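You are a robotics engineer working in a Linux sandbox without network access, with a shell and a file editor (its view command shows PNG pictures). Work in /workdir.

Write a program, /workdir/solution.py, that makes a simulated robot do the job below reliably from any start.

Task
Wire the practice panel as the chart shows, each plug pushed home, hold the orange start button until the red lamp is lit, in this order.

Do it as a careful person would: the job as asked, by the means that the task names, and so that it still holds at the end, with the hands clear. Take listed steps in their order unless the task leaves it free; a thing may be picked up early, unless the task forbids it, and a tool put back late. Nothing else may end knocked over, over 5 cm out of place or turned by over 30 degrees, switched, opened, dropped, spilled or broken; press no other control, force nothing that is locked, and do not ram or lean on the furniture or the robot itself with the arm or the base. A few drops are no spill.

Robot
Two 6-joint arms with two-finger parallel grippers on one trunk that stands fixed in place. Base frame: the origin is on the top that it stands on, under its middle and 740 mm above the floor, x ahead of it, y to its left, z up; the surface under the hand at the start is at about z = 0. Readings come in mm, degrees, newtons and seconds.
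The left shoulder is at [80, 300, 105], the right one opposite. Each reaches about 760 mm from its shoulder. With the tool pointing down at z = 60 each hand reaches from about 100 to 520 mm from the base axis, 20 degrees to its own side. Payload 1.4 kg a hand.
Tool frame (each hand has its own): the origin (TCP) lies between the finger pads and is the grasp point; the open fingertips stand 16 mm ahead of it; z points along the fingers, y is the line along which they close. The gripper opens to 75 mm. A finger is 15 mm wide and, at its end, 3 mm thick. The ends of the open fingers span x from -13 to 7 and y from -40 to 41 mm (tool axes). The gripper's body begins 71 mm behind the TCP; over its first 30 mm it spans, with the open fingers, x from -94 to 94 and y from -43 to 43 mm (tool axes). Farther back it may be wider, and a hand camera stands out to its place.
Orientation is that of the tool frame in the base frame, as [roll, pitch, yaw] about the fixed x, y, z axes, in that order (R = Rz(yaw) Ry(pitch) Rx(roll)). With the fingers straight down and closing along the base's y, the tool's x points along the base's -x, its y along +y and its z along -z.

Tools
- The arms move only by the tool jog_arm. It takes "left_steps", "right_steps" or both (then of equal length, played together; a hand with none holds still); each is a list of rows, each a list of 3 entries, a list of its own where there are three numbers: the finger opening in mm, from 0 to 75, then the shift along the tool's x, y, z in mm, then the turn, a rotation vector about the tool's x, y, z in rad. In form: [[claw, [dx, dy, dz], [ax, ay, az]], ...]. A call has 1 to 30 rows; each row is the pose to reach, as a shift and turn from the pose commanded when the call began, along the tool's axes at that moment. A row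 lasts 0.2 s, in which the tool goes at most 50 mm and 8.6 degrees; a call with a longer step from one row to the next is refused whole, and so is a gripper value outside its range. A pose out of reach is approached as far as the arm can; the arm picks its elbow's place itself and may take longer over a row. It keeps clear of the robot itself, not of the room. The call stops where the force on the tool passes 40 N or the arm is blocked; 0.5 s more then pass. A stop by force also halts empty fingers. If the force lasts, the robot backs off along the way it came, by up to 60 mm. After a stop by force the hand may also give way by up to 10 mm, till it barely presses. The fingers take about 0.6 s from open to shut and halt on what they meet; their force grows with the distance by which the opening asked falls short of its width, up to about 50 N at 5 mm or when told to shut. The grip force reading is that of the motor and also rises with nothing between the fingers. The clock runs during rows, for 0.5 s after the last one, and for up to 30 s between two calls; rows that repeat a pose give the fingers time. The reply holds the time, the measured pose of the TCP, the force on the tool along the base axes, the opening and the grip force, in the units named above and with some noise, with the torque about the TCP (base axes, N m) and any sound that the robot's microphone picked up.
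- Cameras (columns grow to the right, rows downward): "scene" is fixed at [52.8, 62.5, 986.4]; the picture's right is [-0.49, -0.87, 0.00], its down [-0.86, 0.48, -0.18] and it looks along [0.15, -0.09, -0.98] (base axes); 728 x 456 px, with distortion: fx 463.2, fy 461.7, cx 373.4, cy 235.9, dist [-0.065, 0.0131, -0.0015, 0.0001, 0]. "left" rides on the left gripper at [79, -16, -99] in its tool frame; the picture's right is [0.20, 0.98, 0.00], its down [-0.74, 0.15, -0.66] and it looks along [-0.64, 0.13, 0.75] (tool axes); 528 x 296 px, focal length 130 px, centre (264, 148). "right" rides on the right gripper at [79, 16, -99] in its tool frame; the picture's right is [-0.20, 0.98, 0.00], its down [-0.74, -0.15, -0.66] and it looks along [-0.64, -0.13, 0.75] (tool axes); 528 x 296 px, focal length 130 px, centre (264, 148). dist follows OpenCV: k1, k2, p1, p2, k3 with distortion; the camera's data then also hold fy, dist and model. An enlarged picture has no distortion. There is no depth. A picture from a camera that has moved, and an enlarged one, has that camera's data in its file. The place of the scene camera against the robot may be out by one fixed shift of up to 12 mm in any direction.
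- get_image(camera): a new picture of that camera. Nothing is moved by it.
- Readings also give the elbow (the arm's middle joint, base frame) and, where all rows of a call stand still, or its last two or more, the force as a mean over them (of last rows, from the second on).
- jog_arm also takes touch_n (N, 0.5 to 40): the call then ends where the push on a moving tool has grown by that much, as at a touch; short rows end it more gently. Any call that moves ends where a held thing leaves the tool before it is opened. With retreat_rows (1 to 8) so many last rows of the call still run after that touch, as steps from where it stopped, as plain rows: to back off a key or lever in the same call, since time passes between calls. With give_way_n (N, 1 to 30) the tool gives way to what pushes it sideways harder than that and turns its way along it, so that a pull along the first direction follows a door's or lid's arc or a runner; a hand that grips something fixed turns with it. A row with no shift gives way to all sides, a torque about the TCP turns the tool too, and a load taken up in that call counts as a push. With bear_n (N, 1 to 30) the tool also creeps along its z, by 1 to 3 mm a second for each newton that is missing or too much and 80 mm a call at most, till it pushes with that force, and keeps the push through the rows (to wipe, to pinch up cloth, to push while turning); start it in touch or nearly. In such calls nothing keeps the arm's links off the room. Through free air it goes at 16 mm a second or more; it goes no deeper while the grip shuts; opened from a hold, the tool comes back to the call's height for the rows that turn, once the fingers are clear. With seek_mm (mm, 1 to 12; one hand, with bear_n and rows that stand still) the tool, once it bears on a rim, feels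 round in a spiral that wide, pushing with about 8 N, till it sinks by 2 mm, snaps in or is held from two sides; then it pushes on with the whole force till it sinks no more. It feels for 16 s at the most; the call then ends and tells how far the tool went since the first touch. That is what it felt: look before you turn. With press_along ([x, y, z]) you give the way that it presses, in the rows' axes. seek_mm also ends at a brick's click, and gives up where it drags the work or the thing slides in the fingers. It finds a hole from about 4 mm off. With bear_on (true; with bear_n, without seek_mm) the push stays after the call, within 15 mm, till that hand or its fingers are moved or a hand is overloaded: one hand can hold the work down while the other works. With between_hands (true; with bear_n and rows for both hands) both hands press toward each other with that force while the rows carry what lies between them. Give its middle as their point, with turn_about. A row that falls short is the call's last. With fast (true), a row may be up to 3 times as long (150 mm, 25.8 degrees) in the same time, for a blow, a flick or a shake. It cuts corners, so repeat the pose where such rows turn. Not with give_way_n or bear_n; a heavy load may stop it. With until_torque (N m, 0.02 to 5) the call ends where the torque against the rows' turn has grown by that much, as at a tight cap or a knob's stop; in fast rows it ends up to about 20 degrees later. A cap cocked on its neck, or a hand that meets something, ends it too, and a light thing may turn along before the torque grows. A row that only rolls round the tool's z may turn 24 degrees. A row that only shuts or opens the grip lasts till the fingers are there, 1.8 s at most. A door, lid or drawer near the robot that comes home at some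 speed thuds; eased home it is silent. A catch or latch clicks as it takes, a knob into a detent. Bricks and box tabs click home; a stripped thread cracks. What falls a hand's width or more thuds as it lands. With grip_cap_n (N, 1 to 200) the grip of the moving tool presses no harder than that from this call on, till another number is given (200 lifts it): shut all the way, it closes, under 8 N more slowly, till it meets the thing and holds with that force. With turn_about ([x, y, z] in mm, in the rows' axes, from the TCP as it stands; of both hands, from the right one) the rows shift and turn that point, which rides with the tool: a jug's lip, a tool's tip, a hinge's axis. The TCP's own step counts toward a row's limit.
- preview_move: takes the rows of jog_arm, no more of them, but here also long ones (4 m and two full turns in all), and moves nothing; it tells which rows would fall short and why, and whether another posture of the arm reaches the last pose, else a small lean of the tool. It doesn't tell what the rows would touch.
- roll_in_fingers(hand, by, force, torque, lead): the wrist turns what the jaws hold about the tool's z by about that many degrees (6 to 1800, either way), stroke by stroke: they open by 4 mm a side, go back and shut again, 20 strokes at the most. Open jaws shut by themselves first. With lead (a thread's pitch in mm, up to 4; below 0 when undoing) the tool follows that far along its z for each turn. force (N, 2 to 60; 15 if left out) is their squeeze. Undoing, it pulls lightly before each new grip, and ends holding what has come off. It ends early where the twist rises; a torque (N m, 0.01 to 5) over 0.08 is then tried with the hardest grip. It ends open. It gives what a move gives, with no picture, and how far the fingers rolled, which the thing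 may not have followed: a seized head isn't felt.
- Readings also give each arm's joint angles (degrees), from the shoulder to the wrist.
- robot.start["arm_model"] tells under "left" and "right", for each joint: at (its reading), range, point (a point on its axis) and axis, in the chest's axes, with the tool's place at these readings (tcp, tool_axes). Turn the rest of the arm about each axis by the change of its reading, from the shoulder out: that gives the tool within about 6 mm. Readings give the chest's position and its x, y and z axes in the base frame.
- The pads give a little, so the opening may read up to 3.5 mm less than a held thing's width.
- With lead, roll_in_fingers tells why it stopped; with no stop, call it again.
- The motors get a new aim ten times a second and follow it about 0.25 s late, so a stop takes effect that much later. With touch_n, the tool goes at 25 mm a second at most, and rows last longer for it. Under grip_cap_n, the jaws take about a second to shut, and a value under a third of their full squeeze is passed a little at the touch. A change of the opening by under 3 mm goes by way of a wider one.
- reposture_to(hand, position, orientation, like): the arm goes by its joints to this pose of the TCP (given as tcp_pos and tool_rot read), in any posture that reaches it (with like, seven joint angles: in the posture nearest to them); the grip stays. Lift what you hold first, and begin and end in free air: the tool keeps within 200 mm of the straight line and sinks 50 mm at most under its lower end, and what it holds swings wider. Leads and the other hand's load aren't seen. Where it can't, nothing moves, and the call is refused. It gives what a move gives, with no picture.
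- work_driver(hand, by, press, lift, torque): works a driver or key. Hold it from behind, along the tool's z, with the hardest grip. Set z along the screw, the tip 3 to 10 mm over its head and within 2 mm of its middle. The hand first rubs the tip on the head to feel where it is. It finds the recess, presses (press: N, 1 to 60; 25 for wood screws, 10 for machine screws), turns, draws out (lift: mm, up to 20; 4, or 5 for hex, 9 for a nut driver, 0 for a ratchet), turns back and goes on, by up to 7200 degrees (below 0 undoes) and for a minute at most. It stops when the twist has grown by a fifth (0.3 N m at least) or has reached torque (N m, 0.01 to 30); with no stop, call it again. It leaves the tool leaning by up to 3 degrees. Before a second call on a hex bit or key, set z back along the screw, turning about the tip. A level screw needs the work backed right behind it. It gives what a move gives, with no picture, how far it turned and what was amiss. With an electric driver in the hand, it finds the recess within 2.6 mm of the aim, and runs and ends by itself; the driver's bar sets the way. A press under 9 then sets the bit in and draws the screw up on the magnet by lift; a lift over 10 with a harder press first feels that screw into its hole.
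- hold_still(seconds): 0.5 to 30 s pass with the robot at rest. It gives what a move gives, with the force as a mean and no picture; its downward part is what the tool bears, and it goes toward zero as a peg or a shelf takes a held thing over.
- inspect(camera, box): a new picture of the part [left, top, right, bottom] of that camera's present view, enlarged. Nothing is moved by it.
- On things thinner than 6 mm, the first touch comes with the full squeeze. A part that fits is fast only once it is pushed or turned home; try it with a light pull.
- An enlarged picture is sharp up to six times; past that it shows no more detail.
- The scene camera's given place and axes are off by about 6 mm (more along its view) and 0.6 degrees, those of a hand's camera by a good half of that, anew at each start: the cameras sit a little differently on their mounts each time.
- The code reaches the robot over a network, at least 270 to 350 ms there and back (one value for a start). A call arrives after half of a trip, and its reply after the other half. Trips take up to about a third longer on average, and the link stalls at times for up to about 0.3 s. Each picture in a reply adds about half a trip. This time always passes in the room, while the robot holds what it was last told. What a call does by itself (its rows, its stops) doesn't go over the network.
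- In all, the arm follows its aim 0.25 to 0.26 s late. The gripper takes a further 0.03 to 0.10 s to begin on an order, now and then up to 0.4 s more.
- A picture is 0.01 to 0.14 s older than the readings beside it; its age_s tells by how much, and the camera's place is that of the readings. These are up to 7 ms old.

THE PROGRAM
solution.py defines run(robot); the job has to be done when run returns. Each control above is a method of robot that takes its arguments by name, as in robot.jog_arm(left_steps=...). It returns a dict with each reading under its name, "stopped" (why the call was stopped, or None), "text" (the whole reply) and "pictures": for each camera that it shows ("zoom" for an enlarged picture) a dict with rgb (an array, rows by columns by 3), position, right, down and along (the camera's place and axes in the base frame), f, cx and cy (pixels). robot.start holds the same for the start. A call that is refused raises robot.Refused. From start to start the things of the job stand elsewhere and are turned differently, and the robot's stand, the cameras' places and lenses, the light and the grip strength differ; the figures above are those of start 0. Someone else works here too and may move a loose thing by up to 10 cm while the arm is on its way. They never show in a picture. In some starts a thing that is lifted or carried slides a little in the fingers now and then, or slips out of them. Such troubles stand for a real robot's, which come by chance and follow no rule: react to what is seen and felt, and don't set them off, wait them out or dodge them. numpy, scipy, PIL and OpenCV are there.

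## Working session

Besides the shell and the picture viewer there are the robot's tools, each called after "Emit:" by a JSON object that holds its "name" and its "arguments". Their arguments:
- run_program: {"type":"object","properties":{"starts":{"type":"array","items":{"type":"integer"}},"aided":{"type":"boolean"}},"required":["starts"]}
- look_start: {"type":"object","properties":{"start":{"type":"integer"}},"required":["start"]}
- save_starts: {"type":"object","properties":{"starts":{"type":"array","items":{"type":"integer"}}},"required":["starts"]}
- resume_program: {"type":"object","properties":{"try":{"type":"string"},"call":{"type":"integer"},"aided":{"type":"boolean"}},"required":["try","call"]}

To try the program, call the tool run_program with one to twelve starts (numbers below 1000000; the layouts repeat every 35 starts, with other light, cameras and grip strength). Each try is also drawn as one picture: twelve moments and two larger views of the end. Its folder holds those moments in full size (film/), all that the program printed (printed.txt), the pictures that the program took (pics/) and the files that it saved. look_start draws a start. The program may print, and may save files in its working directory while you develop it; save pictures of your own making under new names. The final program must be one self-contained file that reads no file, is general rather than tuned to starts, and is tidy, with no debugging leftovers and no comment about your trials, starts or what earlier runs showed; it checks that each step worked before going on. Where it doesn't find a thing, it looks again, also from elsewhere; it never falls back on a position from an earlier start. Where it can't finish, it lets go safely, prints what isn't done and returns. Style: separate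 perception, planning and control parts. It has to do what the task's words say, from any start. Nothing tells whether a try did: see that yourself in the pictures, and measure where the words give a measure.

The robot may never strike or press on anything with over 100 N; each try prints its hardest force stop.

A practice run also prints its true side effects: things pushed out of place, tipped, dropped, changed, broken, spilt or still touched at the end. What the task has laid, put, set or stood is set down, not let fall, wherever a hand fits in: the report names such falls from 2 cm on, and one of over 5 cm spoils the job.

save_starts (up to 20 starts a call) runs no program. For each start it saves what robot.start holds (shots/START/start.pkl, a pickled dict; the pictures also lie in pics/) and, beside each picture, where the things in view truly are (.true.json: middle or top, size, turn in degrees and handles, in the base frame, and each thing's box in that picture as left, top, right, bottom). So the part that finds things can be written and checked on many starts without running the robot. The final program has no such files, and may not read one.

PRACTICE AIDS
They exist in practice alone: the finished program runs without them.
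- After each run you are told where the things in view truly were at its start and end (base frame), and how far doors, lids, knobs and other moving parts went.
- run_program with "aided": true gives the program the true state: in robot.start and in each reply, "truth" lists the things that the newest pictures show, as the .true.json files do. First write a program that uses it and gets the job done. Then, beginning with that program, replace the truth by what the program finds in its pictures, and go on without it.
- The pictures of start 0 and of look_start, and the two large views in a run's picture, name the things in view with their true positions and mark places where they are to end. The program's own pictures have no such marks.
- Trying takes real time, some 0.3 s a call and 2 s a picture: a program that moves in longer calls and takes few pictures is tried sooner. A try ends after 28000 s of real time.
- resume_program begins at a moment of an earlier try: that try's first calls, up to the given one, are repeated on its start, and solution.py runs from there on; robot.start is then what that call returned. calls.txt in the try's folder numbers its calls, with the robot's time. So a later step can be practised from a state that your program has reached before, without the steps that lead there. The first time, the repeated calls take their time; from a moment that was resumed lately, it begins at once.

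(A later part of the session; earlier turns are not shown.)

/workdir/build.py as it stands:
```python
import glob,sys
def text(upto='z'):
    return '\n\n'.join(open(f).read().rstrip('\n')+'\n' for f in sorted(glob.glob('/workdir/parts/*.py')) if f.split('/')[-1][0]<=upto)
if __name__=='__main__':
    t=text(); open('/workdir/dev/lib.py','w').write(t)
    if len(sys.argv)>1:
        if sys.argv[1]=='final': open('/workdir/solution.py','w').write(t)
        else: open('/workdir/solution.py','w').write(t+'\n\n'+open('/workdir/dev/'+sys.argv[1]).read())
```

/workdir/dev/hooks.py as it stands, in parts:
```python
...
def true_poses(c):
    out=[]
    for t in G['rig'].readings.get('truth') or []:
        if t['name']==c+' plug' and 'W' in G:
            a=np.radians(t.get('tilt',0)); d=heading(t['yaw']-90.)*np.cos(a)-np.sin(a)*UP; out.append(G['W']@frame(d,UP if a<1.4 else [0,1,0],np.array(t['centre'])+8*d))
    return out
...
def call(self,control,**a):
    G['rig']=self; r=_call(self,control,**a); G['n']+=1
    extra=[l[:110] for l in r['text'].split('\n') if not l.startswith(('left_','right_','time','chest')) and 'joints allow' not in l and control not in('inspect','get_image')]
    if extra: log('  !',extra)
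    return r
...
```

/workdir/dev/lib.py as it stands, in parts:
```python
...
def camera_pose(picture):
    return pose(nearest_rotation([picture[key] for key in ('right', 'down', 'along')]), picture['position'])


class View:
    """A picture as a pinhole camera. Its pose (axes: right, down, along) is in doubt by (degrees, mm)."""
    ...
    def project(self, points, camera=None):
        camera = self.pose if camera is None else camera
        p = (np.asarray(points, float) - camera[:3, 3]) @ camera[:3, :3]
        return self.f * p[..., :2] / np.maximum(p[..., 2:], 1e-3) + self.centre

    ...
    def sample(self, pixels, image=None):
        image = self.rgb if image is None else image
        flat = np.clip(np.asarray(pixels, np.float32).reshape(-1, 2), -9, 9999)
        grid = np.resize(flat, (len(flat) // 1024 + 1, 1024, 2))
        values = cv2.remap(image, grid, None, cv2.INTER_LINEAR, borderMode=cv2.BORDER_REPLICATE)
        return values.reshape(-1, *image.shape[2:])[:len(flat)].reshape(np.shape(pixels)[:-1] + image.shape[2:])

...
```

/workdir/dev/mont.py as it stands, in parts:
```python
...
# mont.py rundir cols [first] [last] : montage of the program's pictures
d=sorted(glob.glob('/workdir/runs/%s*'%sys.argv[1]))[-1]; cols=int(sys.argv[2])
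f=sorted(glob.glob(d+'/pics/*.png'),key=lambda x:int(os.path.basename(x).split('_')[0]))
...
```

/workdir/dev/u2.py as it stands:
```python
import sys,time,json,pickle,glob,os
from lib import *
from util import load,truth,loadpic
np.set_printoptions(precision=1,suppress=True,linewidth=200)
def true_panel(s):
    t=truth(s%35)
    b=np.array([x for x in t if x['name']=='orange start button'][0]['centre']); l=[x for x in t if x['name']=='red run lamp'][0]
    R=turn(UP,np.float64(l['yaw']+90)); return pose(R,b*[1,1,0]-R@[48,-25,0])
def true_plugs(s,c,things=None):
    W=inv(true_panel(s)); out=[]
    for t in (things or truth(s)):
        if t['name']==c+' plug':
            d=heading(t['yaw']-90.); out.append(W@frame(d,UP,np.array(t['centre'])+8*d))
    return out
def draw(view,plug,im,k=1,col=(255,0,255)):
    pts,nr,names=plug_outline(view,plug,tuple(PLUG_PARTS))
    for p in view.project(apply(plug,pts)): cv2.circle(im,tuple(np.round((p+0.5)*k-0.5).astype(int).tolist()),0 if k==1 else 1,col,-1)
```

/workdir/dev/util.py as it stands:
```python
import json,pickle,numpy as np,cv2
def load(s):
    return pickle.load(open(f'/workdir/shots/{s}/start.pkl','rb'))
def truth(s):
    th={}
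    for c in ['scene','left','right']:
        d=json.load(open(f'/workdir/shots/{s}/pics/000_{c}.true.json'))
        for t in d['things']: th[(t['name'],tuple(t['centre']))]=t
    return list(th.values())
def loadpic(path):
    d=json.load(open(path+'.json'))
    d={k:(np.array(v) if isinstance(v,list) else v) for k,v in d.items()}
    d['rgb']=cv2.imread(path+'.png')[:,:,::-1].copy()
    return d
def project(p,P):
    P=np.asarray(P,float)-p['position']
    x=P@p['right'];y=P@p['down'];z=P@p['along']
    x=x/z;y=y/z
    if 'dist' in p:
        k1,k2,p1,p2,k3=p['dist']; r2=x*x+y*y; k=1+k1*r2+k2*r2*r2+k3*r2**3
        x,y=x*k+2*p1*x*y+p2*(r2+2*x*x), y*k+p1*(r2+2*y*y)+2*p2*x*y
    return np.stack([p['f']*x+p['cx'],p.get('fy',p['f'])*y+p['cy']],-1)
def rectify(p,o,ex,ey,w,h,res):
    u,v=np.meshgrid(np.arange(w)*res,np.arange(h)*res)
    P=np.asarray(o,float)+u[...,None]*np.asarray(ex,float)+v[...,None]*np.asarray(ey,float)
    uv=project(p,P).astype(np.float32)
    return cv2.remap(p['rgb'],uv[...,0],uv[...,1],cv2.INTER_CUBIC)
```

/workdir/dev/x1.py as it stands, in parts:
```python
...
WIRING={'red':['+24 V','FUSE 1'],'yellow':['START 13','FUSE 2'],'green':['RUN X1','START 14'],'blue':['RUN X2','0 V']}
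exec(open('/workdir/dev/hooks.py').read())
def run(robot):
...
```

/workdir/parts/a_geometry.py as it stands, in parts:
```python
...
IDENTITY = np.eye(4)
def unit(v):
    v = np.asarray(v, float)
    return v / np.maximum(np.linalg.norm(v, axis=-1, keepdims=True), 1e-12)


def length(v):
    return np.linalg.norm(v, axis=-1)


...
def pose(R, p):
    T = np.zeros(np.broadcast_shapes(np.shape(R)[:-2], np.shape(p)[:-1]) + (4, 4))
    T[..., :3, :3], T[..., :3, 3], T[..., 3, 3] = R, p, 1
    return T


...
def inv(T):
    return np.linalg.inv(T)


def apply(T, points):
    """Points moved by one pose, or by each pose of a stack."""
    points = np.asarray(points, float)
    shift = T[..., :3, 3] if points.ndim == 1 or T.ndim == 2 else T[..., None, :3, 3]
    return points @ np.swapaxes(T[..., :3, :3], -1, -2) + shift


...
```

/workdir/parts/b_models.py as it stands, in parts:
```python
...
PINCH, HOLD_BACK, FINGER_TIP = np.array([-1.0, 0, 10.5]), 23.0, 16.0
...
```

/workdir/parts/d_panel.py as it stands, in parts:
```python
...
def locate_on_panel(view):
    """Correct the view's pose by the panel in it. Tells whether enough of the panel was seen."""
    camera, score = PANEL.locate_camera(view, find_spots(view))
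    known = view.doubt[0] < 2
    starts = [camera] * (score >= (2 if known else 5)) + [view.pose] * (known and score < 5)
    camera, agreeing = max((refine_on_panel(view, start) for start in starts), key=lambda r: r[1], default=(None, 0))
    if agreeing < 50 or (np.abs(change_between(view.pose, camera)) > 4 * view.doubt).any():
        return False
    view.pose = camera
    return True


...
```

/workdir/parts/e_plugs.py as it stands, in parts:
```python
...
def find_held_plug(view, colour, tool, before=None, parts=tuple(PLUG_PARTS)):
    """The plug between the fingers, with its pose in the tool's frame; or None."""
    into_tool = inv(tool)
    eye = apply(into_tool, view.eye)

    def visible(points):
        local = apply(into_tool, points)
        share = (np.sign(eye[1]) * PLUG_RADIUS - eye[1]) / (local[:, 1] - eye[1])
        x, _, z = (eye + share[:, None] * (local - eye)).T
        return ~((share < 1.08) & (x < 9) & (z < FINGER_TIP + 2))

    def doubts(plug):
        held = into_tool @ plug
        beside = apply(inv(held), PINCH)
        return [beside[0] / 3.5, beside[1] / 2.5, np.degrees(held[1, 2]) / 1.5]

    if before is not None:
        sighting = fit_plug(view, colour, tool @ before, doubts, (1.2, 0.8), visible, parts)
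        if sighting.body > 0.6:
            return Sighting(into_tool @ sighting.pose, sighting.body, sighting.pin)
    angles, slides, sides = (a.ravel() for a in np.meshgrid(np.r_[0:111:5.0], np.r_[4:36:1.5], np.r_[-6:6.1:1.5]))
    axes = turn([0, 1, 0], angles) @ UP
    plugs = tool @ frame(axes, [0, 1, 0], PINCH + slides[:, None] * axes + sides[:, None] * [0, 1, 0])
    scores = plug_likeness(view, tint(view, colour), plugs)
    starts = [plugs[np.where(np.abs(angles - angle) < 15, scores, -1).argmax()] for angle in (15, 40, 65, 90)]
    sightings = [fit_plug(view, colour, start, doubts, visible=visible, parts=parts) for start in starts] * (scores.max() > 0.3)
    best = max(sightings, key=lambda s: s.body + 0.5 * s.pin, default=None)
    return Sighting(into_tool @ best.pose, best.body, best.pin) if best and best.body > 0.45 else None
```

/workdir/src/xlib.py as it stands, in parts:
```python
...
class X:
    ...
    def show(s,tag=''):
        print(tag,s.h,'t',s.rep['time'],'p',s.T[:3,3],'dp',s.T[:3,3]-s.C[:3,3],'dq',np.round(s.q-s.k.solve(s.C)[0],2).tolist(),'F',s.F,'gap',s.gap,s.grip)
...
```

```bash
cd /workdir && sed -i 's/    known = view.doubt\[0\] < 2/    known = bool(view.doubt[0] < 2)/' parts/d_panel.py && sed -i 's/\] \* (scores.max() > 0.3)/] * bool(scores.max() > 0.3)/' parts/e_plugs.py && sed -i "s/a=np.radians(t.get('tilt',0))/a=np.radians(90-t.get('tilt',90))/" dev/hooks.py && python build.py x1.py && python -m pyflakes solution.py 2>&1 | head
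```

```text
python3.13: No module named pyflakes
```

Emit:
{"name": "run_program", "arguments": {"starts": [8], "aided": true}}

```text
start 8: the program ran to its end; ended at 410 s after 190 calls; force stops 1, the hardest at 43 N; side effects: none; picture: runs/020_start8/film.png
truly, at the start (base frame, mm): red lead middle [393.0, 377.0, 3.0]; red plug middle [272.0, 378.0, 6.0], turned -79.0 degrees; red plug middle [281.0, 331.0, 6.0], turned -79.0 degrees; yellow lead middle [410.0, 294.0, 3.0]; yellow plug middle [292.0, 269.0, 6.0], turned -67.0 degrees; yellow plug middle [310.0, 225.0, 6.0], turned -67.0 degrees; green lead middle [415.0, -205.0, 3.0]; green plug middle [305.0, -186.0, 6.0], turned -90.0 degrees; green plug middle [305.0, -234.0, 6.0], turned -90.0 degrees; blue lead middle [321.0, -269.0, 3.0]; blue plug middle [206.0, -223.0, 6.0], turned -95.0 degrees; blue plug middle [202.0, -271.0, 6.0], turned -95.0 degrees; orange start button middle [333.0, -15.0, 62.0], slid to -0.0 (shut 0.0, open 4.0); red run lamp middle [333.0, -65.0, 58.0], turned -90.0 degrees; red pointer knob middle [400.0, 445.0, 16.0], turned -90.0 degrees; steel thumb nut middle [315.0, 485.0, 7.0], turned -90.0 degrees
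truly, at the end (base frame, mm): red lead middle [393.0, 377.0, 3.0]; red plug middle [272.0, 378.0, 6.0], turned -79.0 degrees; red plug middle [281.0, 331.0, 6.0], turned -79.0 degrees; yellow lead middle [349.0, 20.0, 43.0]; yellow plug middle [375.0, 163.0, 6.0], turned -174.0 degrees; yellow plug middle [277.0, -15.0, 63.0], turned 4.0 degrees; green lead middle [247.0, 8.0, 132.0]; green plug middle [277.0, -65.0, 63.0], turned -50.0 degrees; green plug middle [233.0, -15.0, 63.0], turned -32.0 degrees; blue lead middle [414.0, -112.0, 3.0]; blue plug middle [325.0, -194.0, 6.0], turned -39.0 degrees; blue plug middle [339.0, -200.0, 6.0], turned -43.0 degrees; orange start button middle [333.0, -15.0, 62.0], slid to -0.0 (shut 0.0, open 4.0); red run lamp middle [333.0, -65.0, 58.0], turned -90.0 degrees; white cam middle [245.0, 485.0, 7.0], turned -87.0 degrees; white cam middle [245.0, 545.0, 7.0], turned -102.0 degrees
truly, parts that move: orange start button slides from 0 (shut) to 4 (open) mm: -0 at the start, -0 to -0 on the way, -0 at the end; orange jog button slides from 0 (shut) to 4 (open) mm: -0 at the start, -0 to -0 on the way, -0 at the end
.0, -140.0, 90.0], [104.0, -126.0, 88.0, -180.0, 88.0]]
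[167 360s]   ! ['stops so far: 1, the hardest at 43 N']
[168 360s]   held ang 30.8 back 27.5 off [2.7 0.6] yaw -0.4 body 0.68 pin 0.47 gap 11.2
[168 360s]   socket off [ 0.1 -1.  31.2] lean 1.5 F [0.2 1.4 1.3]
[169 363s]   ! ['stops so far: 1, the hardest at 43 N']
[170 363s]   held ang 31.9 back 27.7 off [2.9 0.8] yaw 0.2 body 0.73 pin 0.53 gap 11.2
[170 363s]   socket off [-0.9  0.4 11.4] lean 1.1 F [-0.7  0.1  1.8]
[171 365s]   ! ['stops so far: 1, the hardest at 43 N']
[172 367s]   ! ['stops so far: 1, the hardest at 43 N']
[173 368s]   ! ['stops so far: 1, the hardest at 43 N']
[174 368s]   held ang 32.3 back 28.2 off [3.9 0.7] yaw -0.2 body 0.73 pin 0.68 gap 11.3
[174 368s]   socket off [ 1.8 -1.   3. ] lean 1.3 F [ 0.8 -1.1 -1.7]
[175 370s]   ! ['stops so far: 1, the hardest at 43 N']
[176 372s]   ! ['stops so far: 1, the hardest at 43 N']
[177 373s]   ! ['stops so far: 1, the hardest at 43 N']
[178 373s]   held ang 34.1 back 28.1 off [4.9 1. ] yaw 0.3 body 0.72 pin 0.70 gap 11.3
[178 373s]   socket off [-1.5 -1.4  2. ] lean 3.3 F [0.2 0.2 0.6]
[179 375s]   ! ['stops so far: 1, the hardest at 43 N']
[180 376s]   ! ['stops so far: 1, the hardest at 43 N']
[181 378s]   ! ['stops so far: 1, the hardest at 43 N']
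[182 378s]   held ang 36.2 back 28.2 off [6.3 1.2] yaw 0.5 body 0.77 pin 0.67 gap 11.3
[182 378s]   socket off [-0.4 -0.3  1.9] lean 5.7 F [0.4 2.2 0.1]
[183 381s]   ! ['stops so far: 1, the hardest at 43 N']
[183 381s]   pressed: short by [1.9 2.4 4.1] at [-54.8 -29.4 103.7] F [ 0.6 -0.6  0.8]
[184 381s]   held ang 31.9 back 27.9 off [3.2 0.7] yaw -0.1 body 0.71 pin 0.55 gap 11.3
[184 381s]   socket off [ 2.5  3.4 -5. ] lean 0.3 F [ 0.6 -0.6  0.8]
[185 400s]   ! ['the right tool went since the first touch: [-1.7, 0.4, -6.1]', 'heard: snap', 'stops so far: 1, the hardest at 43 N', 'stopped in row 5 (right hand): it sank and bears again, or is held from two sides; the commanded pose is now t']
[186 400s]   held ang 35.4 back 27.7 off [4.6 1. ] yaw 0.0 body 0.76 pin 0.10 gap 11.3
[186 400s]   socket off [  2.1   1.8 -18.5] lean 3.5 F [ 0.8  0.  -1.7]
[187 402s]   ! ['stops so far: 1, the hardest at 43 N']
[188 404s]   ! ['stops so far: 1, the hardest at 43 N']
[188 404s] INSERTED START 14 [[-8.0, -75.0, 55.0, -140.0, 90.0], [-52.0, -25.0, 55.0, -122.0, 89.0]]
[189 410s]   ! ['stops so far: 1, the hardest at 43 N']
[190 410s] END {'START 13': 'yellow', 'RUN X1': 'green', 'START 14': 'green'}
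```

```bash
cd /workdir && sed -i "s/not l.startswith(('left_','right_','time','chest'))/not l.startswith(('left_','right_','time','chest','stops so far'))/" dev/hooks.py && grep -v "! \['stops so far[^']*'\]$" runs/020_start8/printed.txt | cut -c1-230 | head -120
```

```text
[6 18s]   learn [-0.1  0.5 -0.  -0.7  4.6 -0.6]
[8 25s]   learn [-0.3  0.1 -0.3 -0.5 -5.9  3.7]
[10 31s]   learn [ 0.1  0.3 -0.5  0.1  3.3 -0.5]
left [-0.1  0.2  0.8  2.   0.3  0.7  4.7 -2.3 -0.4 -0.3  0.1 -0.1 -2.   1.5  0.8]
[13 42s]   learn [-2.7 -1.9  0.2 -4.  -4.3 -3.2]
[15 47s]   learn [-0.2  0.9 -0.3 -1.9  1.5 -3.3]
[17 55s]   learn [ 0.4 -0.2  0.2  2.5  3.1  6.2]
[19 61s]   learn [-0.4  0.2  1.1 -1.6 -2.5 -4.2]
right [-0.1  0.4  0.8 -0.2  2.1 -1.8 -8.2  1.5  0.3  0.3  0.1  0.1  0.8 -1.3 -0.7]
[22 66s] SEARCH yellow [array([  -0.4,  255.2,    6.8, -156.6]), array([  18.2,  212.7,    5.9, -157.7]), array([  17.9,  212.2,    5.4, -158.3]), array([  -0.8,  256.3,    6.2, -158.6]), array([  21.4,  214.2,    5.1, -157.8])] t
[22 66s] PLAN left START 13 [ 17.6 211.9   6. ] angle 66.0
[24 72s]   lying [  11.4  212.6    5.2 -157.3    1.1] others 5 true [[-0.0, 256.0, 6.0, -157.0, -0.0], [18.0, 212.0, 6.0, -157.0, -0.0]]
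[26 76s]   lying [  11.1  212.2    5.8 -158.3    1.9] others 4 true [[-0.0, 256.0, 6.0, -157.0, -0.0], [18.0, 212.0, 6.0, -157.0, -0.0]]
[28 80s]   ! ['stopped in row 6 (left hand): the force on the tool changed by as much as was asked; the commanded pose now li']
[28 80s]   pressed: short by [ 1.4 -1.1  8.3] at [ 35.8 220.4  15.9] F [ 1.1  0.4 -0.6]
[31 84s]   held ang 68.3 back 22.2 off [ 0.3 -0. ] yaw -1.3 body 0.79 pin 0.83 gap 11.2
[33 90s]   NO PANEL
[37 99s]   pressed: short by [10.2 -1.1  3.5] at [ 82.6 126.4  76.7] F [ 3.6 -0.7 -0.2]
[40 103s]   held ang 42.9 back 23.0 off [2.4 0. ] yaw 0.3 body 0.86 pin 0.81 gap 11.4
[40 103s] pivoted [ 99.1 128.3 122.9] [[7.0, 268.0, 6.0, 134.0, -0.0], [104.0, 127.0, 94.0, -180.0, 76.0]]
[42 109s]   held ang 78.3 back 21.1 off [2.1 0.2] yaw -2.2 body 0.69 pin 0.41 gap 11.4
[42 109s]   socket off [-11.4  21.4  36.8] lean 36.0 F [ 1.2 -1.   1.4]
[44 115s]   ! ['stops so far: 1, the hardest at 43 N', 'stopped in row 4 (left hand): the force on the tool passed its limit at 43 N (the readings are from after the ']
[44 115s] SETBACK the left hand met something
[49 125s] SEARCH yellow [array([ -9.6, -52.2,  60.3, 149. ]), array([ 82.9, 159.6,   6. , -82.7]), array([ 26.2, -73.3,  58.3, -31.7]), array([ -9.5, -52.4,  59.9, 149.3]), array([ 82.7, 160. ,   6. , -83. ]), array([ 26.4, -73.4,
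[49 125s] PLAN right START 13 [-10.1 -52.7  58.5] angle 55.6
[51 131s]   lying [ 17.9 -74.6  59.8 -30.9  -0.2] others 9 true [[80.0, 185.0, 6.0, 98.0, -0.0], [-10.0, -53.0, 58.0, 155.0, 11.0]]
[54 141s]   lying [ 20.9 -69.3  59.9 -30.    0.1] others 7 true [[80.0, 185.0, 6.0, 98.0, -0.0], [-10.0, -53.0, 58.0, 155.0, 11.0]]
[56 145s]   lying [-13.9 -48.9  55.8 149.    5.7] others 0 true [[80.0, 185.0, 6.0, 98.0, -0.0], [-10.0, -53.0, 58.0, 155.0, 11.0]]
[59 154s]   lying [-15.4 -55.   53.5 147.2   0.6] others 10 true [[80.0, 185.0, 6.0, 98.0, -0.0], [-10.0, -53.0, 58.0, 155.0, 11.0]]
[62 160s]   lying [-15.  -53.4  55.7 147.7   2.9] others 2 true [[80.0, 185.0, 6.0, 98.0, -0.0], [-10.0, -53.0, 58.0, 155.0, 11.0]]
[66 167s]   ! ['stops so far: 1, the hardest at 43 N', 'stopped in row 6 (right hand): the force on the tool changed by as much as was asked; the commanded pose now l']
[66 167s]   pressed: short by [-0.2 -1.2  7.7] at [  5.1 -67.4  65.9] F [-1.  -1.5  0.6]
[69 171s]   held ang 64.0 back 25.8 off [-0.5  0.8] yaw 0.3 body 0.71 pin 0.70 gap 11.3
[71 176s]   NO PANEL
[75 186s]   pressed: short by [10.8 -1.   1.9] at [ 83.3 -64.7  75.1] F [3.7 1.7 1.5]
[78 190s]   held ang 41.6 back 26.3 off [2.3 0.6] yaw -0.5 body 0.83 pin 0.86 gap 11.1
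[78 190s] pivoted [ 99.  -64.5 123.9] [[89.0, 170.0, 6.0, -71.0, -0.0], [104.0, -65.0, 93.0, -136.0, 79.0]]
[80 195s]   held ang 47.5 back 26.4 off [5.3 1.1] yaw 0.5 body 0.96 pin 0.48 gap 11.1
[80 195s]   socket off [ 1.2 -6.6 29.7] lean 6.6 F [0.9 2.1 0.6]
[83 199s]   held ang 46.6 back 26.0 off [2.6 0.3] yaw 0.1 body 0.80 pin 0.68 gap 11.1
[83 199s]   socket off [-3.4  0.3  9.3] lean 0.9 F [-0.1  1.6  0.5]
[87 204s]   held ang 43.9 back 26.2 off [3.1 0.5] yaw 0.0 body 0.75 pin 0.74 gap 11.1
[87 204s]   socket off [3.4 1.5 5.7] lean 3.6 F [-0.2 -0.2 -1.9]
[91 210s]   held ang 47.0 back 26.1 off [4.2 0.6] yaw 0.1 body 0.74 pin 0.77 gap 11.1
[91 210s]   socket off [ 0.4 -0.8  4.3] lean 0.7 F [-1.2 -0.5 -0.6]
[95 215s]   held ang 46.4 back 26.2 off [4.  0.6] yaw 0.3 body 0.75 pin 0.82 gap 11.1
[95 215s]   socket off [ 1.4 -0.6  2.3] lean 1.1 F [ 0.2  0.6 -0.7]
[99 220s]   held ang 46.5 back 26.2 off [3.7 0.6] yaw 0.3 body 0.63 pin 0.73 gap 11.1
[99 220s]   socket off [-0.3 -0.4  2.4] lean 0.8 F [-2.6 -1.8 -0.8]
[100 223s]   pressed: short by [1.1 0.7 3.7] at [-15.9 -33.9  99.2] F [-0.2 -1.4  2.5]
[101 223s]   held ang 42.0 back 26.6 off [3.1 0.6] yaw 0.0 body 0.85 pin 0.67 gap 11.1
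[101 223s]   socket off [ 3.   2.8 -5.3] lean 5.6 F [-0.2 -1.4  2.5]
[102 229s]   ! ['the right tool went since the first touch: [1.1, 1.5, -7.1]', 'heard: snap', 'stops so far: 1, the hardest at 43 N', 'stopped in row 5 (right hand): it sank and bears again, or is held from two sides; the commande
[103 229s]   held ang 51.2 back 25.9 off [2.6 0.7] yaw 0.0 body 0.76 pin 0.04 gap 11.1
[103 229s]   socket off [  0.1  -0.2 -18.2] lean 1.7 F [ 0.4  0.  -0.6]
[105 234s] INSERTED START 13 [[89.0, 161.0, 6.0, 96.0, -0.0], [-8.0, -25.0, 55.0, -86.0, 90.0]]
[108 239s] SEARCH yellow [] true [[89.0, 161.0, 6.0, 96.0, -0.0], [-8.0, -25.0, 55.0, -86.0, 90.0]]
[108 239s] no option
[110 239s] SEARCH green [array([  13.4, -243.6,    6.4,  179.5]), array([  12.9, -196.3,    6.2, -178.9]), array([  19.8, -243.7,    6.7,  179.9]), array([  58.9, -199.6,    6. ,  -10. ]), array([  12.6, -196. ,    7.1, -179.5]), 
[110 239s] PLAN right RUN X1 [  12. -196.    6.] angle 74.0
[112 246s]   lying [   5.7 -200.5    3.1 -178.5   -0.9] others 5 true [[12.0, -196.0, 6.0, -180.0, -0.0], [12.0, -244.0, 6.0, -180.0, -0.0]]
[114 249s]   lying [   6.5 -200.3    1.1 -178.9   -1.5] others 1 true [[12.0, -196.0, 6.0, -180.0, -0.0], [12.0, -244.0, 6.0, -180.0, -0.0]]
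[116 254s]   ! ['stops so far: 1, the hardest at 43 N', 'stopped in row 5 (right hand): the force on the tool changed by as much as was asked; the commanded pose now l']
[116 254s]   pressed: short by [ 1.2 -0.1 12.5] at [  31.8 -199.9   14.4] F [0.5 0.  0.9]
[119 258s]   held ang 72.4 back 23.1 off [3.7 0.9] yaw -0.6 body 0.88 pin 0.91 gap 11.1
[121 263s]   NO PANEL
[124 271s]   pressed: short by [11.3  0.7  3.5] at [  83.8 -126.8   76.7] F [4.  0.4 0.2]
[127 275s]   held ang 39.0 back 25.4 off [3.7 0.6] yaw -0.9 body 0.68 pin 0.67 gap 11.2
[127 275s] pivoted [  99.6 -128.   121.6] [[103.0, -123.0, 92.0, -180.0, 75.0], [12.0, -244.0, 6.0, -180.0, -0.0]]
[129 280s]   held ang 31.5 back 27.8 off [4.5 0.6] yaw -2.0 body 0.71 pin 0.43 gap 11.2
[129 280s]   socket off [ 4.5  3.6 29.4] lean 7.1 F [2.2 2.1 0.9]
[131 283s]   held ang 34.9 back 26.4 off [3.4 0.5] yaw -1.6 body 0.63 pin 0.70 gap 11.1
[131 283s]   socket off [-3.1 -1.8 11.9] lean 3.2 F [-2.4 -1.3 -0.7]
[135 288s]   held ang 43.5 back 25.6 off [6.4 1. ] yaw -0.1 body 0.67 pin 0.95 gap 11.2
[135 288s]   socket off [-3.4 -2.1  2.9] lean 12.1 F [1.5 2.2 0.2]
[139 295s]   held ang 44.8 back 25.8 off [7.4 0.7] yaw -0.5 body 0.79 pin 0.73 gap 11.1
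[139 295s]   socket off [-0.3 -0.2  1.7] lean 1.4 F [-0.8  0.4 -1.1]
[140 298s]   pressed: short by [3.4 4.  6.8] at [-16.3 -79.8 102. ] F [ 0.4 -0.2  1.5]
[141 298s]   held ang 51.1 back 24.8 off [8.  0.8] yaw 0.2 body 0.89 pin 0.83 gap 11.1
[141 298s]   socket off [ 1.1  2.1 -2.2] lean 6.4 F [ 0.4 -0.2  1.5]
[142 309s]   ! ['the right tool went since the first touch: [-1.0, -0.8, -7.0]', 'heard: snap', 'stops so far: 1, the hardest at 43 N', 'stopped in row 5 (right hand): it sank and bears again, or is held from two sides; the comman
[143 309s]   held ang 46.1 back 24.9 off [5.5 0.5] yaw -0.7 body 0.85 pin 0.00 gap 11.1
[143 309s]   socket off [  3.    1.9 -18.2] lean 0.8 F [-1.  -1.2  0.3]
[145 314s] INSERTED RUN X1 [[-8.0, -75.0, 55.0, -140.0, 89.0], [12.0, -244.0, 6.0, -180.0, -0.0]]
[148 319s] SEARCH green [array([  13.3, -243.5,    6.6,  179.6]), array([  13.3, -243.6,    6.4,  179.7])] true [[-8.0, -75.0, 55.0, -140.0, 89.0], [12.0, -244.0, 6.0, -180.0, -0.0]]
[148 319s] PLAN right START 14 [  12. -244.    6.] angle 74.0
[150 324s]   lying [   7.4 -248.     0.2 -178.8   -0.2] others 4 true [[-8.0, -75.0, 55.0, -140.0, 89.0], [12.0, -244.0, 6.0, -180.0, -0.0]]
[152 328s]   lying [   7.7 -248.5    2.2 -178.8   -2. ] others 1 true [[-8.0, -75.0, 55.0, -140.0, 89.0], [12.0, -244.0, 6.0, -180.0, -0.0]]
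[154 332s]   ! ['stops so far: 1, the hardest at 43 N', 'stopped in row 5 (right hand): the force on the tool changed by as much as was asked; the commanded pose now l']
[154 332s]   pressed: short by [-0.4 -0.4 12.4] at [  31.3 -248.4   15.1] F [-0.3 -0.8  0.8]
[157 336s]   held ang 73.6 back 22.0 off [5.  0.9] yaw -0.3 body 0.95 pin 0.86 gap 11.4
[159 341s]   NO PANEL
[163 350s]   pressed: short by [8.9 0.5 1.7] at [  81.4 -127.    75. ] F [ 3.6 -0.3 -0.4]
[166 354s]   held ang 33.1 back 27.1 off [5.1 0.8] yaw -0.3 body 0.61 pin 0.65 gap 11.2
[166 354s] pivoted [  96.4 -128.5  120.4] [[-8.0, -75.0, 55.0, -140.0, 90.0], [104.0, -126.0, 88.0, -180.0, 88.0]]
[168 360s]   held ang 30.8 back 27.5 off [2.7 0.6] yaw -0.4 body 0.68 pin 0.47 gap 11.2
[168 360s]   socket off [ 0.1 -1.  31.2] lean 1.5 F [0.2 1.4 1.3]
[170 363s]   held ang 31.9 back 27.7 off [2.9 0.8] yaw 0.2 body 0.73 pin 0.53 gap 11.2
[170 363s]   socket off [-0.9  0.4 11.4] lean 1.1 F [-0.7  0.1  1.8]
[174 368s]   held ang 32.3 back 28.2 off [3.9 0.7] yaw -0.2 body 0.73 pin 0.68 gap 11.3
[174 368s]   socket off [ 1.8 -1.   3. ] lean 1.3 F [ 0.8 -1.1 -1.7]
[178 373s]   held ang 34.1 back 28.1 off [4.9 1. ] yaw 0.3 body 0.72 pin 0.70 gap 11.3
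[178 373s]   socket off [-1.5 -1.4  2. ] lean 3.3 F [0.2 0.2 0.6]
[182 378s]   held ang 36.2 back 28.2 off [6.3 1.2] yaw 0.5 body 0.77 pin 0.67 gap 11.3
[182 378s]   socket off [-0.4 -0.3  1.9] lean 5.7 F [0.4 2.2 0.1]
[183 381s]   pressed: short by [1.9 2.4 4.1] at [-54.8 -29.4 103.7] F [ 0.6 -0.6  0.8]
[184 381s]   held ang 31.9 back 27.9 off [3.2 0.7] yaw -0.1 body 0.71 pin 0.55 gap 11.3
[184 381s]   socket off [ 2.5  3.4 -5. ] lean 0.3 F [ 0.6 -0.6  0.8]
[185 400s]   ! ['the right tool went since the first touch: [-1.7, 0.4, -6.1]', 'heard: snap', 'stops so far: 1, the hardest at 43 N', 'stopped in row 5 (right hand): it sank and bears again, or is held from two sides; the command
[186 400s]   held ang 35.4 back 27.7 off [4.6 1. ] yaw 0.0 body 0.76 pin 0.10 gap 11.3
[186 400s]   socket off [  2.1   1.8 -18.5] lean 3.5 F [ 0.8  0.  -1.7]
[188 404s] INSERTED START 14 [[-8.0, -75.0, 55.0, -140.0, 90.0], [-52.0, -25.0, 55.0, -122.0, 89.0]]
[190 410s] END {'START 13': 'yellow', 'RUN X1': 'green', 'START 14': 'green'}
```

View /workdir/runs/020_start8/film.png

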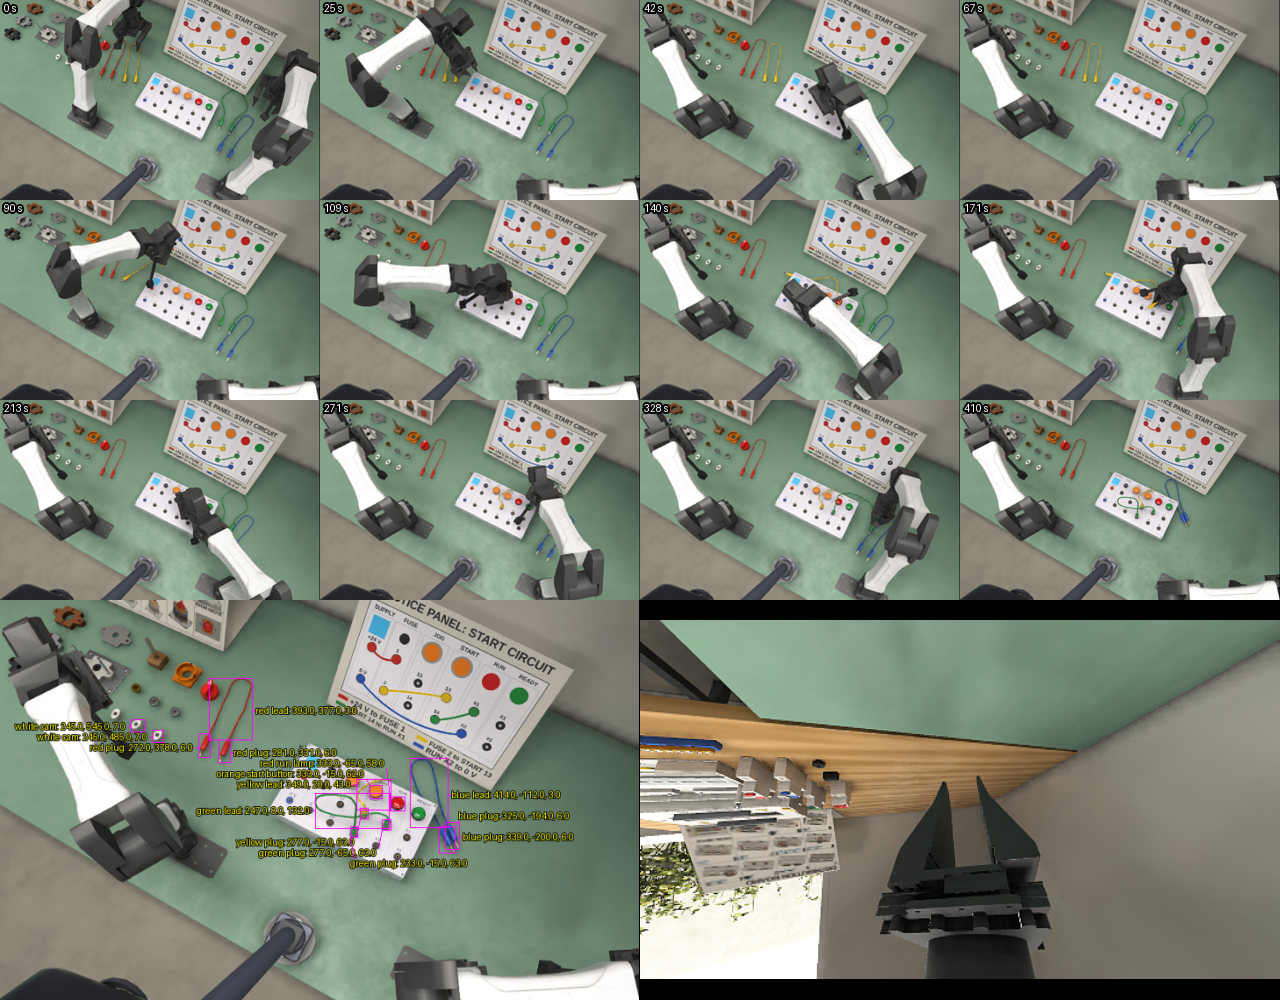

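```bash
cd /workdir/dev && cat >> u2.py <<'E'
def loadall(path):
    out=[]
    with open(path,'rb') as f:
        while True:
            try: out.append(pickle.load(f))
            except EOFError: return out
def rundir(p): return sorted(glob.glob('/workdir/runs/%s*'%p))[-1]
def views(p): return loadall(rundir(p)+'/views.pkl')
def mkview(d):
    v=View(dict(rgb=cv2.imdecode(d['rgb'],1),f=d['f'],cx=d['centre'][0]+.5,cy=d['centre'][1]+.5),d['pose'].copy(),(1,1)); v.doubt=d['doubt'].copy(); return v
def sheet(ims,cols,labels=None,flip=True,W=None,name='v.png'):
    W=W or min(528,1500//cols); H=W*296//528; out=[]
    for i,im in enumerate(ims):
        if flip and im.shape[1]<600: im=im[::-1,::-1]
        s=min(W/im.shape[1],H/im.shape[0]); im=cv2.resize(im,None,fx=s,fy=s,interpolation=cv2.INTER_AREA if s<1 else cv2.INTER_CUBIC)
        o=np.zeros((H,W,3),np.uint8); o[:min(H,im.shape[0]),:min(W,im.shape[1])]=im[:H,:W]
        if labels: cv2.putText(o,str(labels[i]),(3,14),0,0.45,(255,0,255),1)
        out.append(o)
    while len(out)%cols: out.append(out[0]*0)
    cv2.imwrite('/workdir/dev/'+name,np.vstack([np.hstack(out[i:i+cols]) for i in range(0,len(out),cols)])[:,:,::-1])
E
cat > show.py <<'E'
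from u2 import *
V=views(sys.argv[1]); cols=int(sys.argv[2]); a=sys.argv[3]
if ',' in a: w=[int(x) for x in a.split(',') if x]; V=[d for d in V if d['n'] in w]
elif a.isdigit(): V=[d for d in V if int(a)<=d['n']<=int(sys.argv[4])]
else: V=[d for d in V if d['kind']==a][:24]
sheet([mkview(d).rgb for d in V],cols,['%d %s'%(d['n'],d['kind']) for d in V])
E
python show.py 020 3 24,26,31,33,40,42,80,99,101,119,121,127,129,139,141
```

```text
(no output)
```

View /workdir/dev/v.png

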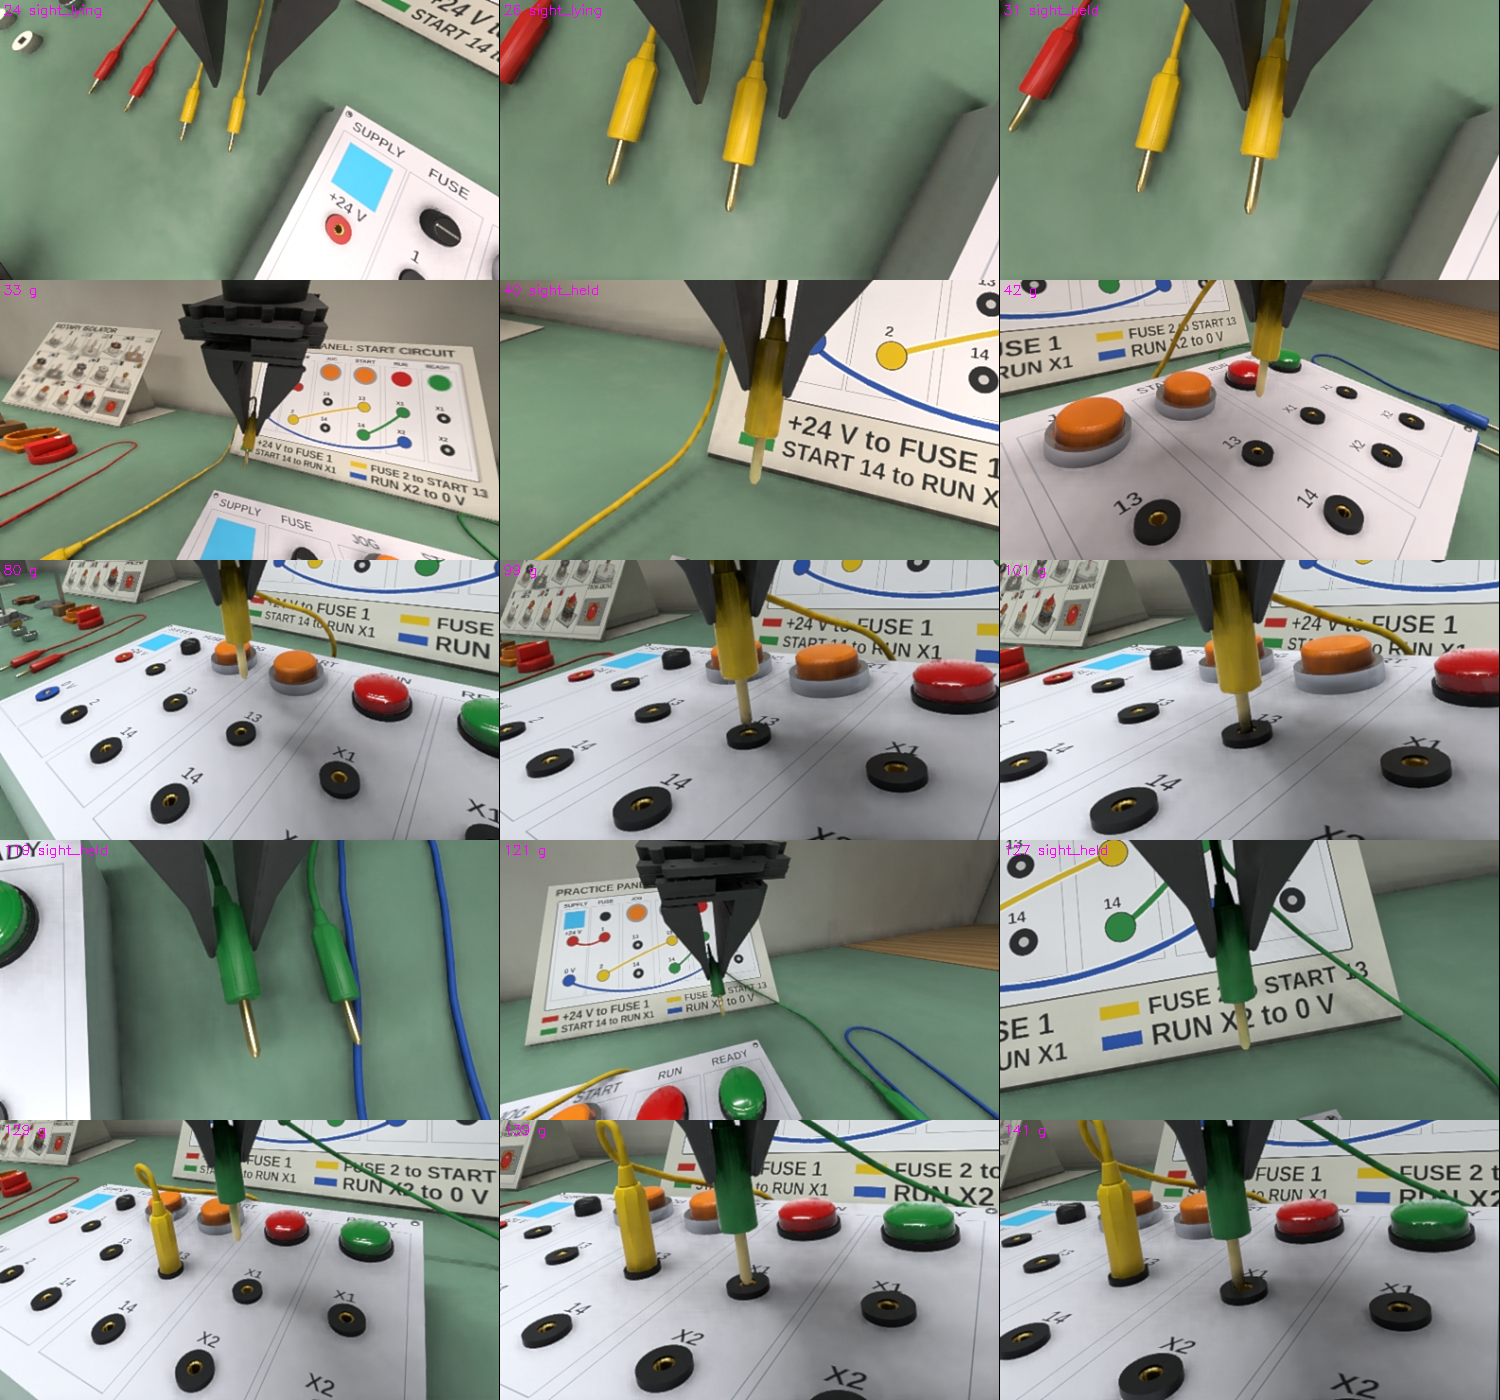

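```bash
cd /workdir
cd dev && cat > t8.py <<'E'
from u2 import *
def find_fingertips(view, tool, gap):
    """Directions (camera frame) to the two fingertips, or None where they do not stand out."""
    rays = []
    for side in (-1, 1):
        tip = np.array([7, side * (gap / 2 + 1.5), FINGER_TIP])
        end, root, beside = view.project(apply(tool, [tip, tip + [0, side, -10], tip + [0, 1, 0]]))
        along, scale = unit(end - root), length(beside - end)
        steps = np.arange(-16, 10, 0.1)[:, None, None] * along + np.arange(-12, 12, 0.1)[:, None] * [along[1], -along[0]]
        pixels = end + scale * steps
        patch = view.sample(pixels).max(2)
        dark, light = np.percentile(patch[:30], 8), np.median(patch)
        count, labels = cv2.connectedComponents((patch < (dark + light) / 2).astype(np.uint8))
        finger = labels == 1 + np.bincount(labels[0], minlength=count + 1)[1:].argmax()
        widths = finger.sum(1) / 10
        last = np.flatnonzero(widths > 1.2)[-1:]
        if light < 1.5 * dark + 10 or not len(last) or not 60 < last[0] < len(widths) - 5 or not 2 < widths[last[0] - 25] < 9:
            return None
        rays.append(view.rays(pixels[last[0] - 20:last[0]][finger[last[0] - 20:last[0]]].mean(0)) @ view.pose[:3, :3])
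    return np.array(rays)
if __name__=='__main__':
  for h in ('left','right'):
    out=[]
    for s in range(35):
        st=load(s); T=pose(Rotation.from_euler('xyz',st[h+'_tool_rot'],degrees=True).as_matrix(),st[h+'_tcp_pos']); pic=st['pictures'][h]
        seat=inv(T)@camera_pose(pic); v=View(pic,seat,(0,0)); r=find_fingertips(v,IDENTITY,st[h+'_finger_gap'])
        if r is None: print(h,s,None); continue
        d=r@seat[:3,:3].T; p=seat[:3,3]+d*((7-seat[0,3])/d[:,:1]); out.append(np.r_[p[:,1].mean(),p[1,1]-p[0,1]-st[h+'_finger_gap'],p[:,2].mean(),p[1,2]-p[0,2]])
    out=np.array(out); np.set_printoptions(precision=2); print(h,seat[:3,3],'mean',out.mean(0),'sd',out.std(0)); print(out[:8].T)
E
python t8.py
```

```text
left 23 None
left 30 None
left 31 None
left [ 79.3  -16.28 -99.62] mean [-0.55 -0.48 11.33 -1.38] sd [1.93 4.19 4.2  3.74]
[[-0.72  1.92 -1.28 -0.95 -1.6  -3.07 -0.9   0.65]
 [-2.37 -7.26 10.97 -1.32 -2.28 -7.94 -0.45 -1.17]
 [ 6.37  8.4  16.84 13.87  7.12  5.47 12.97 11.14]
 [-0.19  2.27  0.31 -0.75 -1.39 -0.94  0.22 -0.27]]
right 23 None
right [ 79.34  15.67 -99.56] mean [ 0.67  0.48 10.74  0.41] sd [2.19 3.69 4.73 0.78]
[[ 2.47  2.66 -0.29 -2.38  2.63  1.78 -0.62  0.71]
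 [10.78 -7.76 -0.79  1.89  2.28  1.89  5.83  1.67]
 [17.78  5.31  8.15 13.55 11.64 13.16 17.28 11.5 ]
 [ 1.13  0.52 -0.08 -0.51  0.33  1.7   0.31  0.57]]
```

```bash
cd /workdir/dev && cat > t9.py <<'E'
from t8 import *
np.set_printoptions(precision=2)
ims=[];lab=[]
for s in [0,1,2,5,8,15,33,34]:
  for h in ('left','right'):
    st=load(s); T=pose(Rotation.from_euler('xyz',st[h+'_tool_rot'],degrees=True).as_matrix(),st[h+'_tcp_pos']); pic=st['pictures'][h]
    seat=inv(T)@camera_pose(pic); v=View(pic,seat,(0,0)); r=find_fingertips(v,IDENTITY,st[h+'_finger_gap'])
    d=r@seat[:3,:3].T; p=seat[:3,3]+d*((7-seat[0,3])/d[:,:1]); print(s,h,pic['f'],pic['cx'],pic['cy'],seat[:3,3],seat[:3,2],'sep',(p[1,1]-p[0,1]-75).round(1),'z',p[:,2])
    im=v.rgb.copy()
    for q in v.project(np.array([[7,-39,16],[7,39,16.]])): cv2.circle(im,tuple(q.round().astype(int).tolist()),2,(255,0,0),-1)
    for q in v.project(p): cv2.circle(im,tuple(q.round().astype(int).tolist()),1,(0,255,255),-1)
    if s<8: ims.append(im[90:238,132:396]); lab.append('%d %s'%(s,h))
sheet(ims,4,lab)
E
python t9.py
```

```text
0 left 129.7 264.0 148.0 [ 78.83 -16.02 -99.86] [-0.64  0.14  0.75] sep -2.4 z [6.46 6.27]
0 right 129.7 264.0 148.0 [ 78.46  16.82 -99.61] [-0.64 -0.13  0.75] sep 10.9 z [17.21 18.34]
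1 left 129.7 264.0 148.0 [ 78.75 -16.41 -99.52] [-0.64  0.13  0.75] sep -7.5 z [7.27 9.53]
1 right 129.7 264.0 148.0 [ 77.84  16.93 -98.21] [-0.64 -0.13  0.75] sep -7.6 z [5.05 5.57]
2 left 129.7 264.0 148.0 [ 78.93 -16.76 -99.44] [-0.64  0.13  0.75] sep 11.0 z [16.69 17.  ]
2 right 129.7 264.0 148.0 [ 78.25  16.34 -99.13] [-0.64 -0.13  0.75] sep -0.7 z [8.19 8.11]
5 left 129.7 264.0 148.0 [ 77.31 -16.12 -97.44] [-0.64  0.13  0.75] sep -7.8 z [5.94 5.  ]
5 right 129.7 264.0 148.0 [ 79.14  16.61 -99.34] [-0.64 -0.13  0.75] sep 2.1 z [12.31 14.01]
8 left 129.7 264.0 148.0 [ 78.78 -16.38 -99.53] [-0.64  0.13  0.76] sep 2.0 z [11.21 11.37]
8 right 129.7 264.0 148.0 [ 78.79  16.5  -99.87] [-0.64 -0.13  0.76] sep -2.3 z [7.86 8.04]
15 left 129.7 264.0 148.0 [ 79.   -16.28 -99.27] [-0.64  0.13  0.75] sep -3.1 z [11.31 11.34]
15 right 129.7 264.0 148.0 [ 79.35  16.9  -99.61] [-0.64 -0.13  0.75] sep 1.0 z [4.14 4.4 ]
33 left 129.7 264.0 148.0 [ 77.91 -15.86 -98.13] [-0.64  0.13  0.75] sep -7.2 z [7.09 6.83]
33 right 129.7 264.0 148.0 [ 78.96  16.95 -99.67] [-0.64 -0.13  0.75] sep 0.1 z [9.75 9.3 ]
34 left 129.7 264.0 148.0 [ 79.3  -16.28 -99.62] [-0.64  0.13  0.75] sep 6.2 z [17.72 16.99]
34 right 129.7 264.0 148.0 [ 79.34  15.67 -99.56] [-0.64 -0.13  0.75] sep 2.2 z [14.22 16.53]
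```

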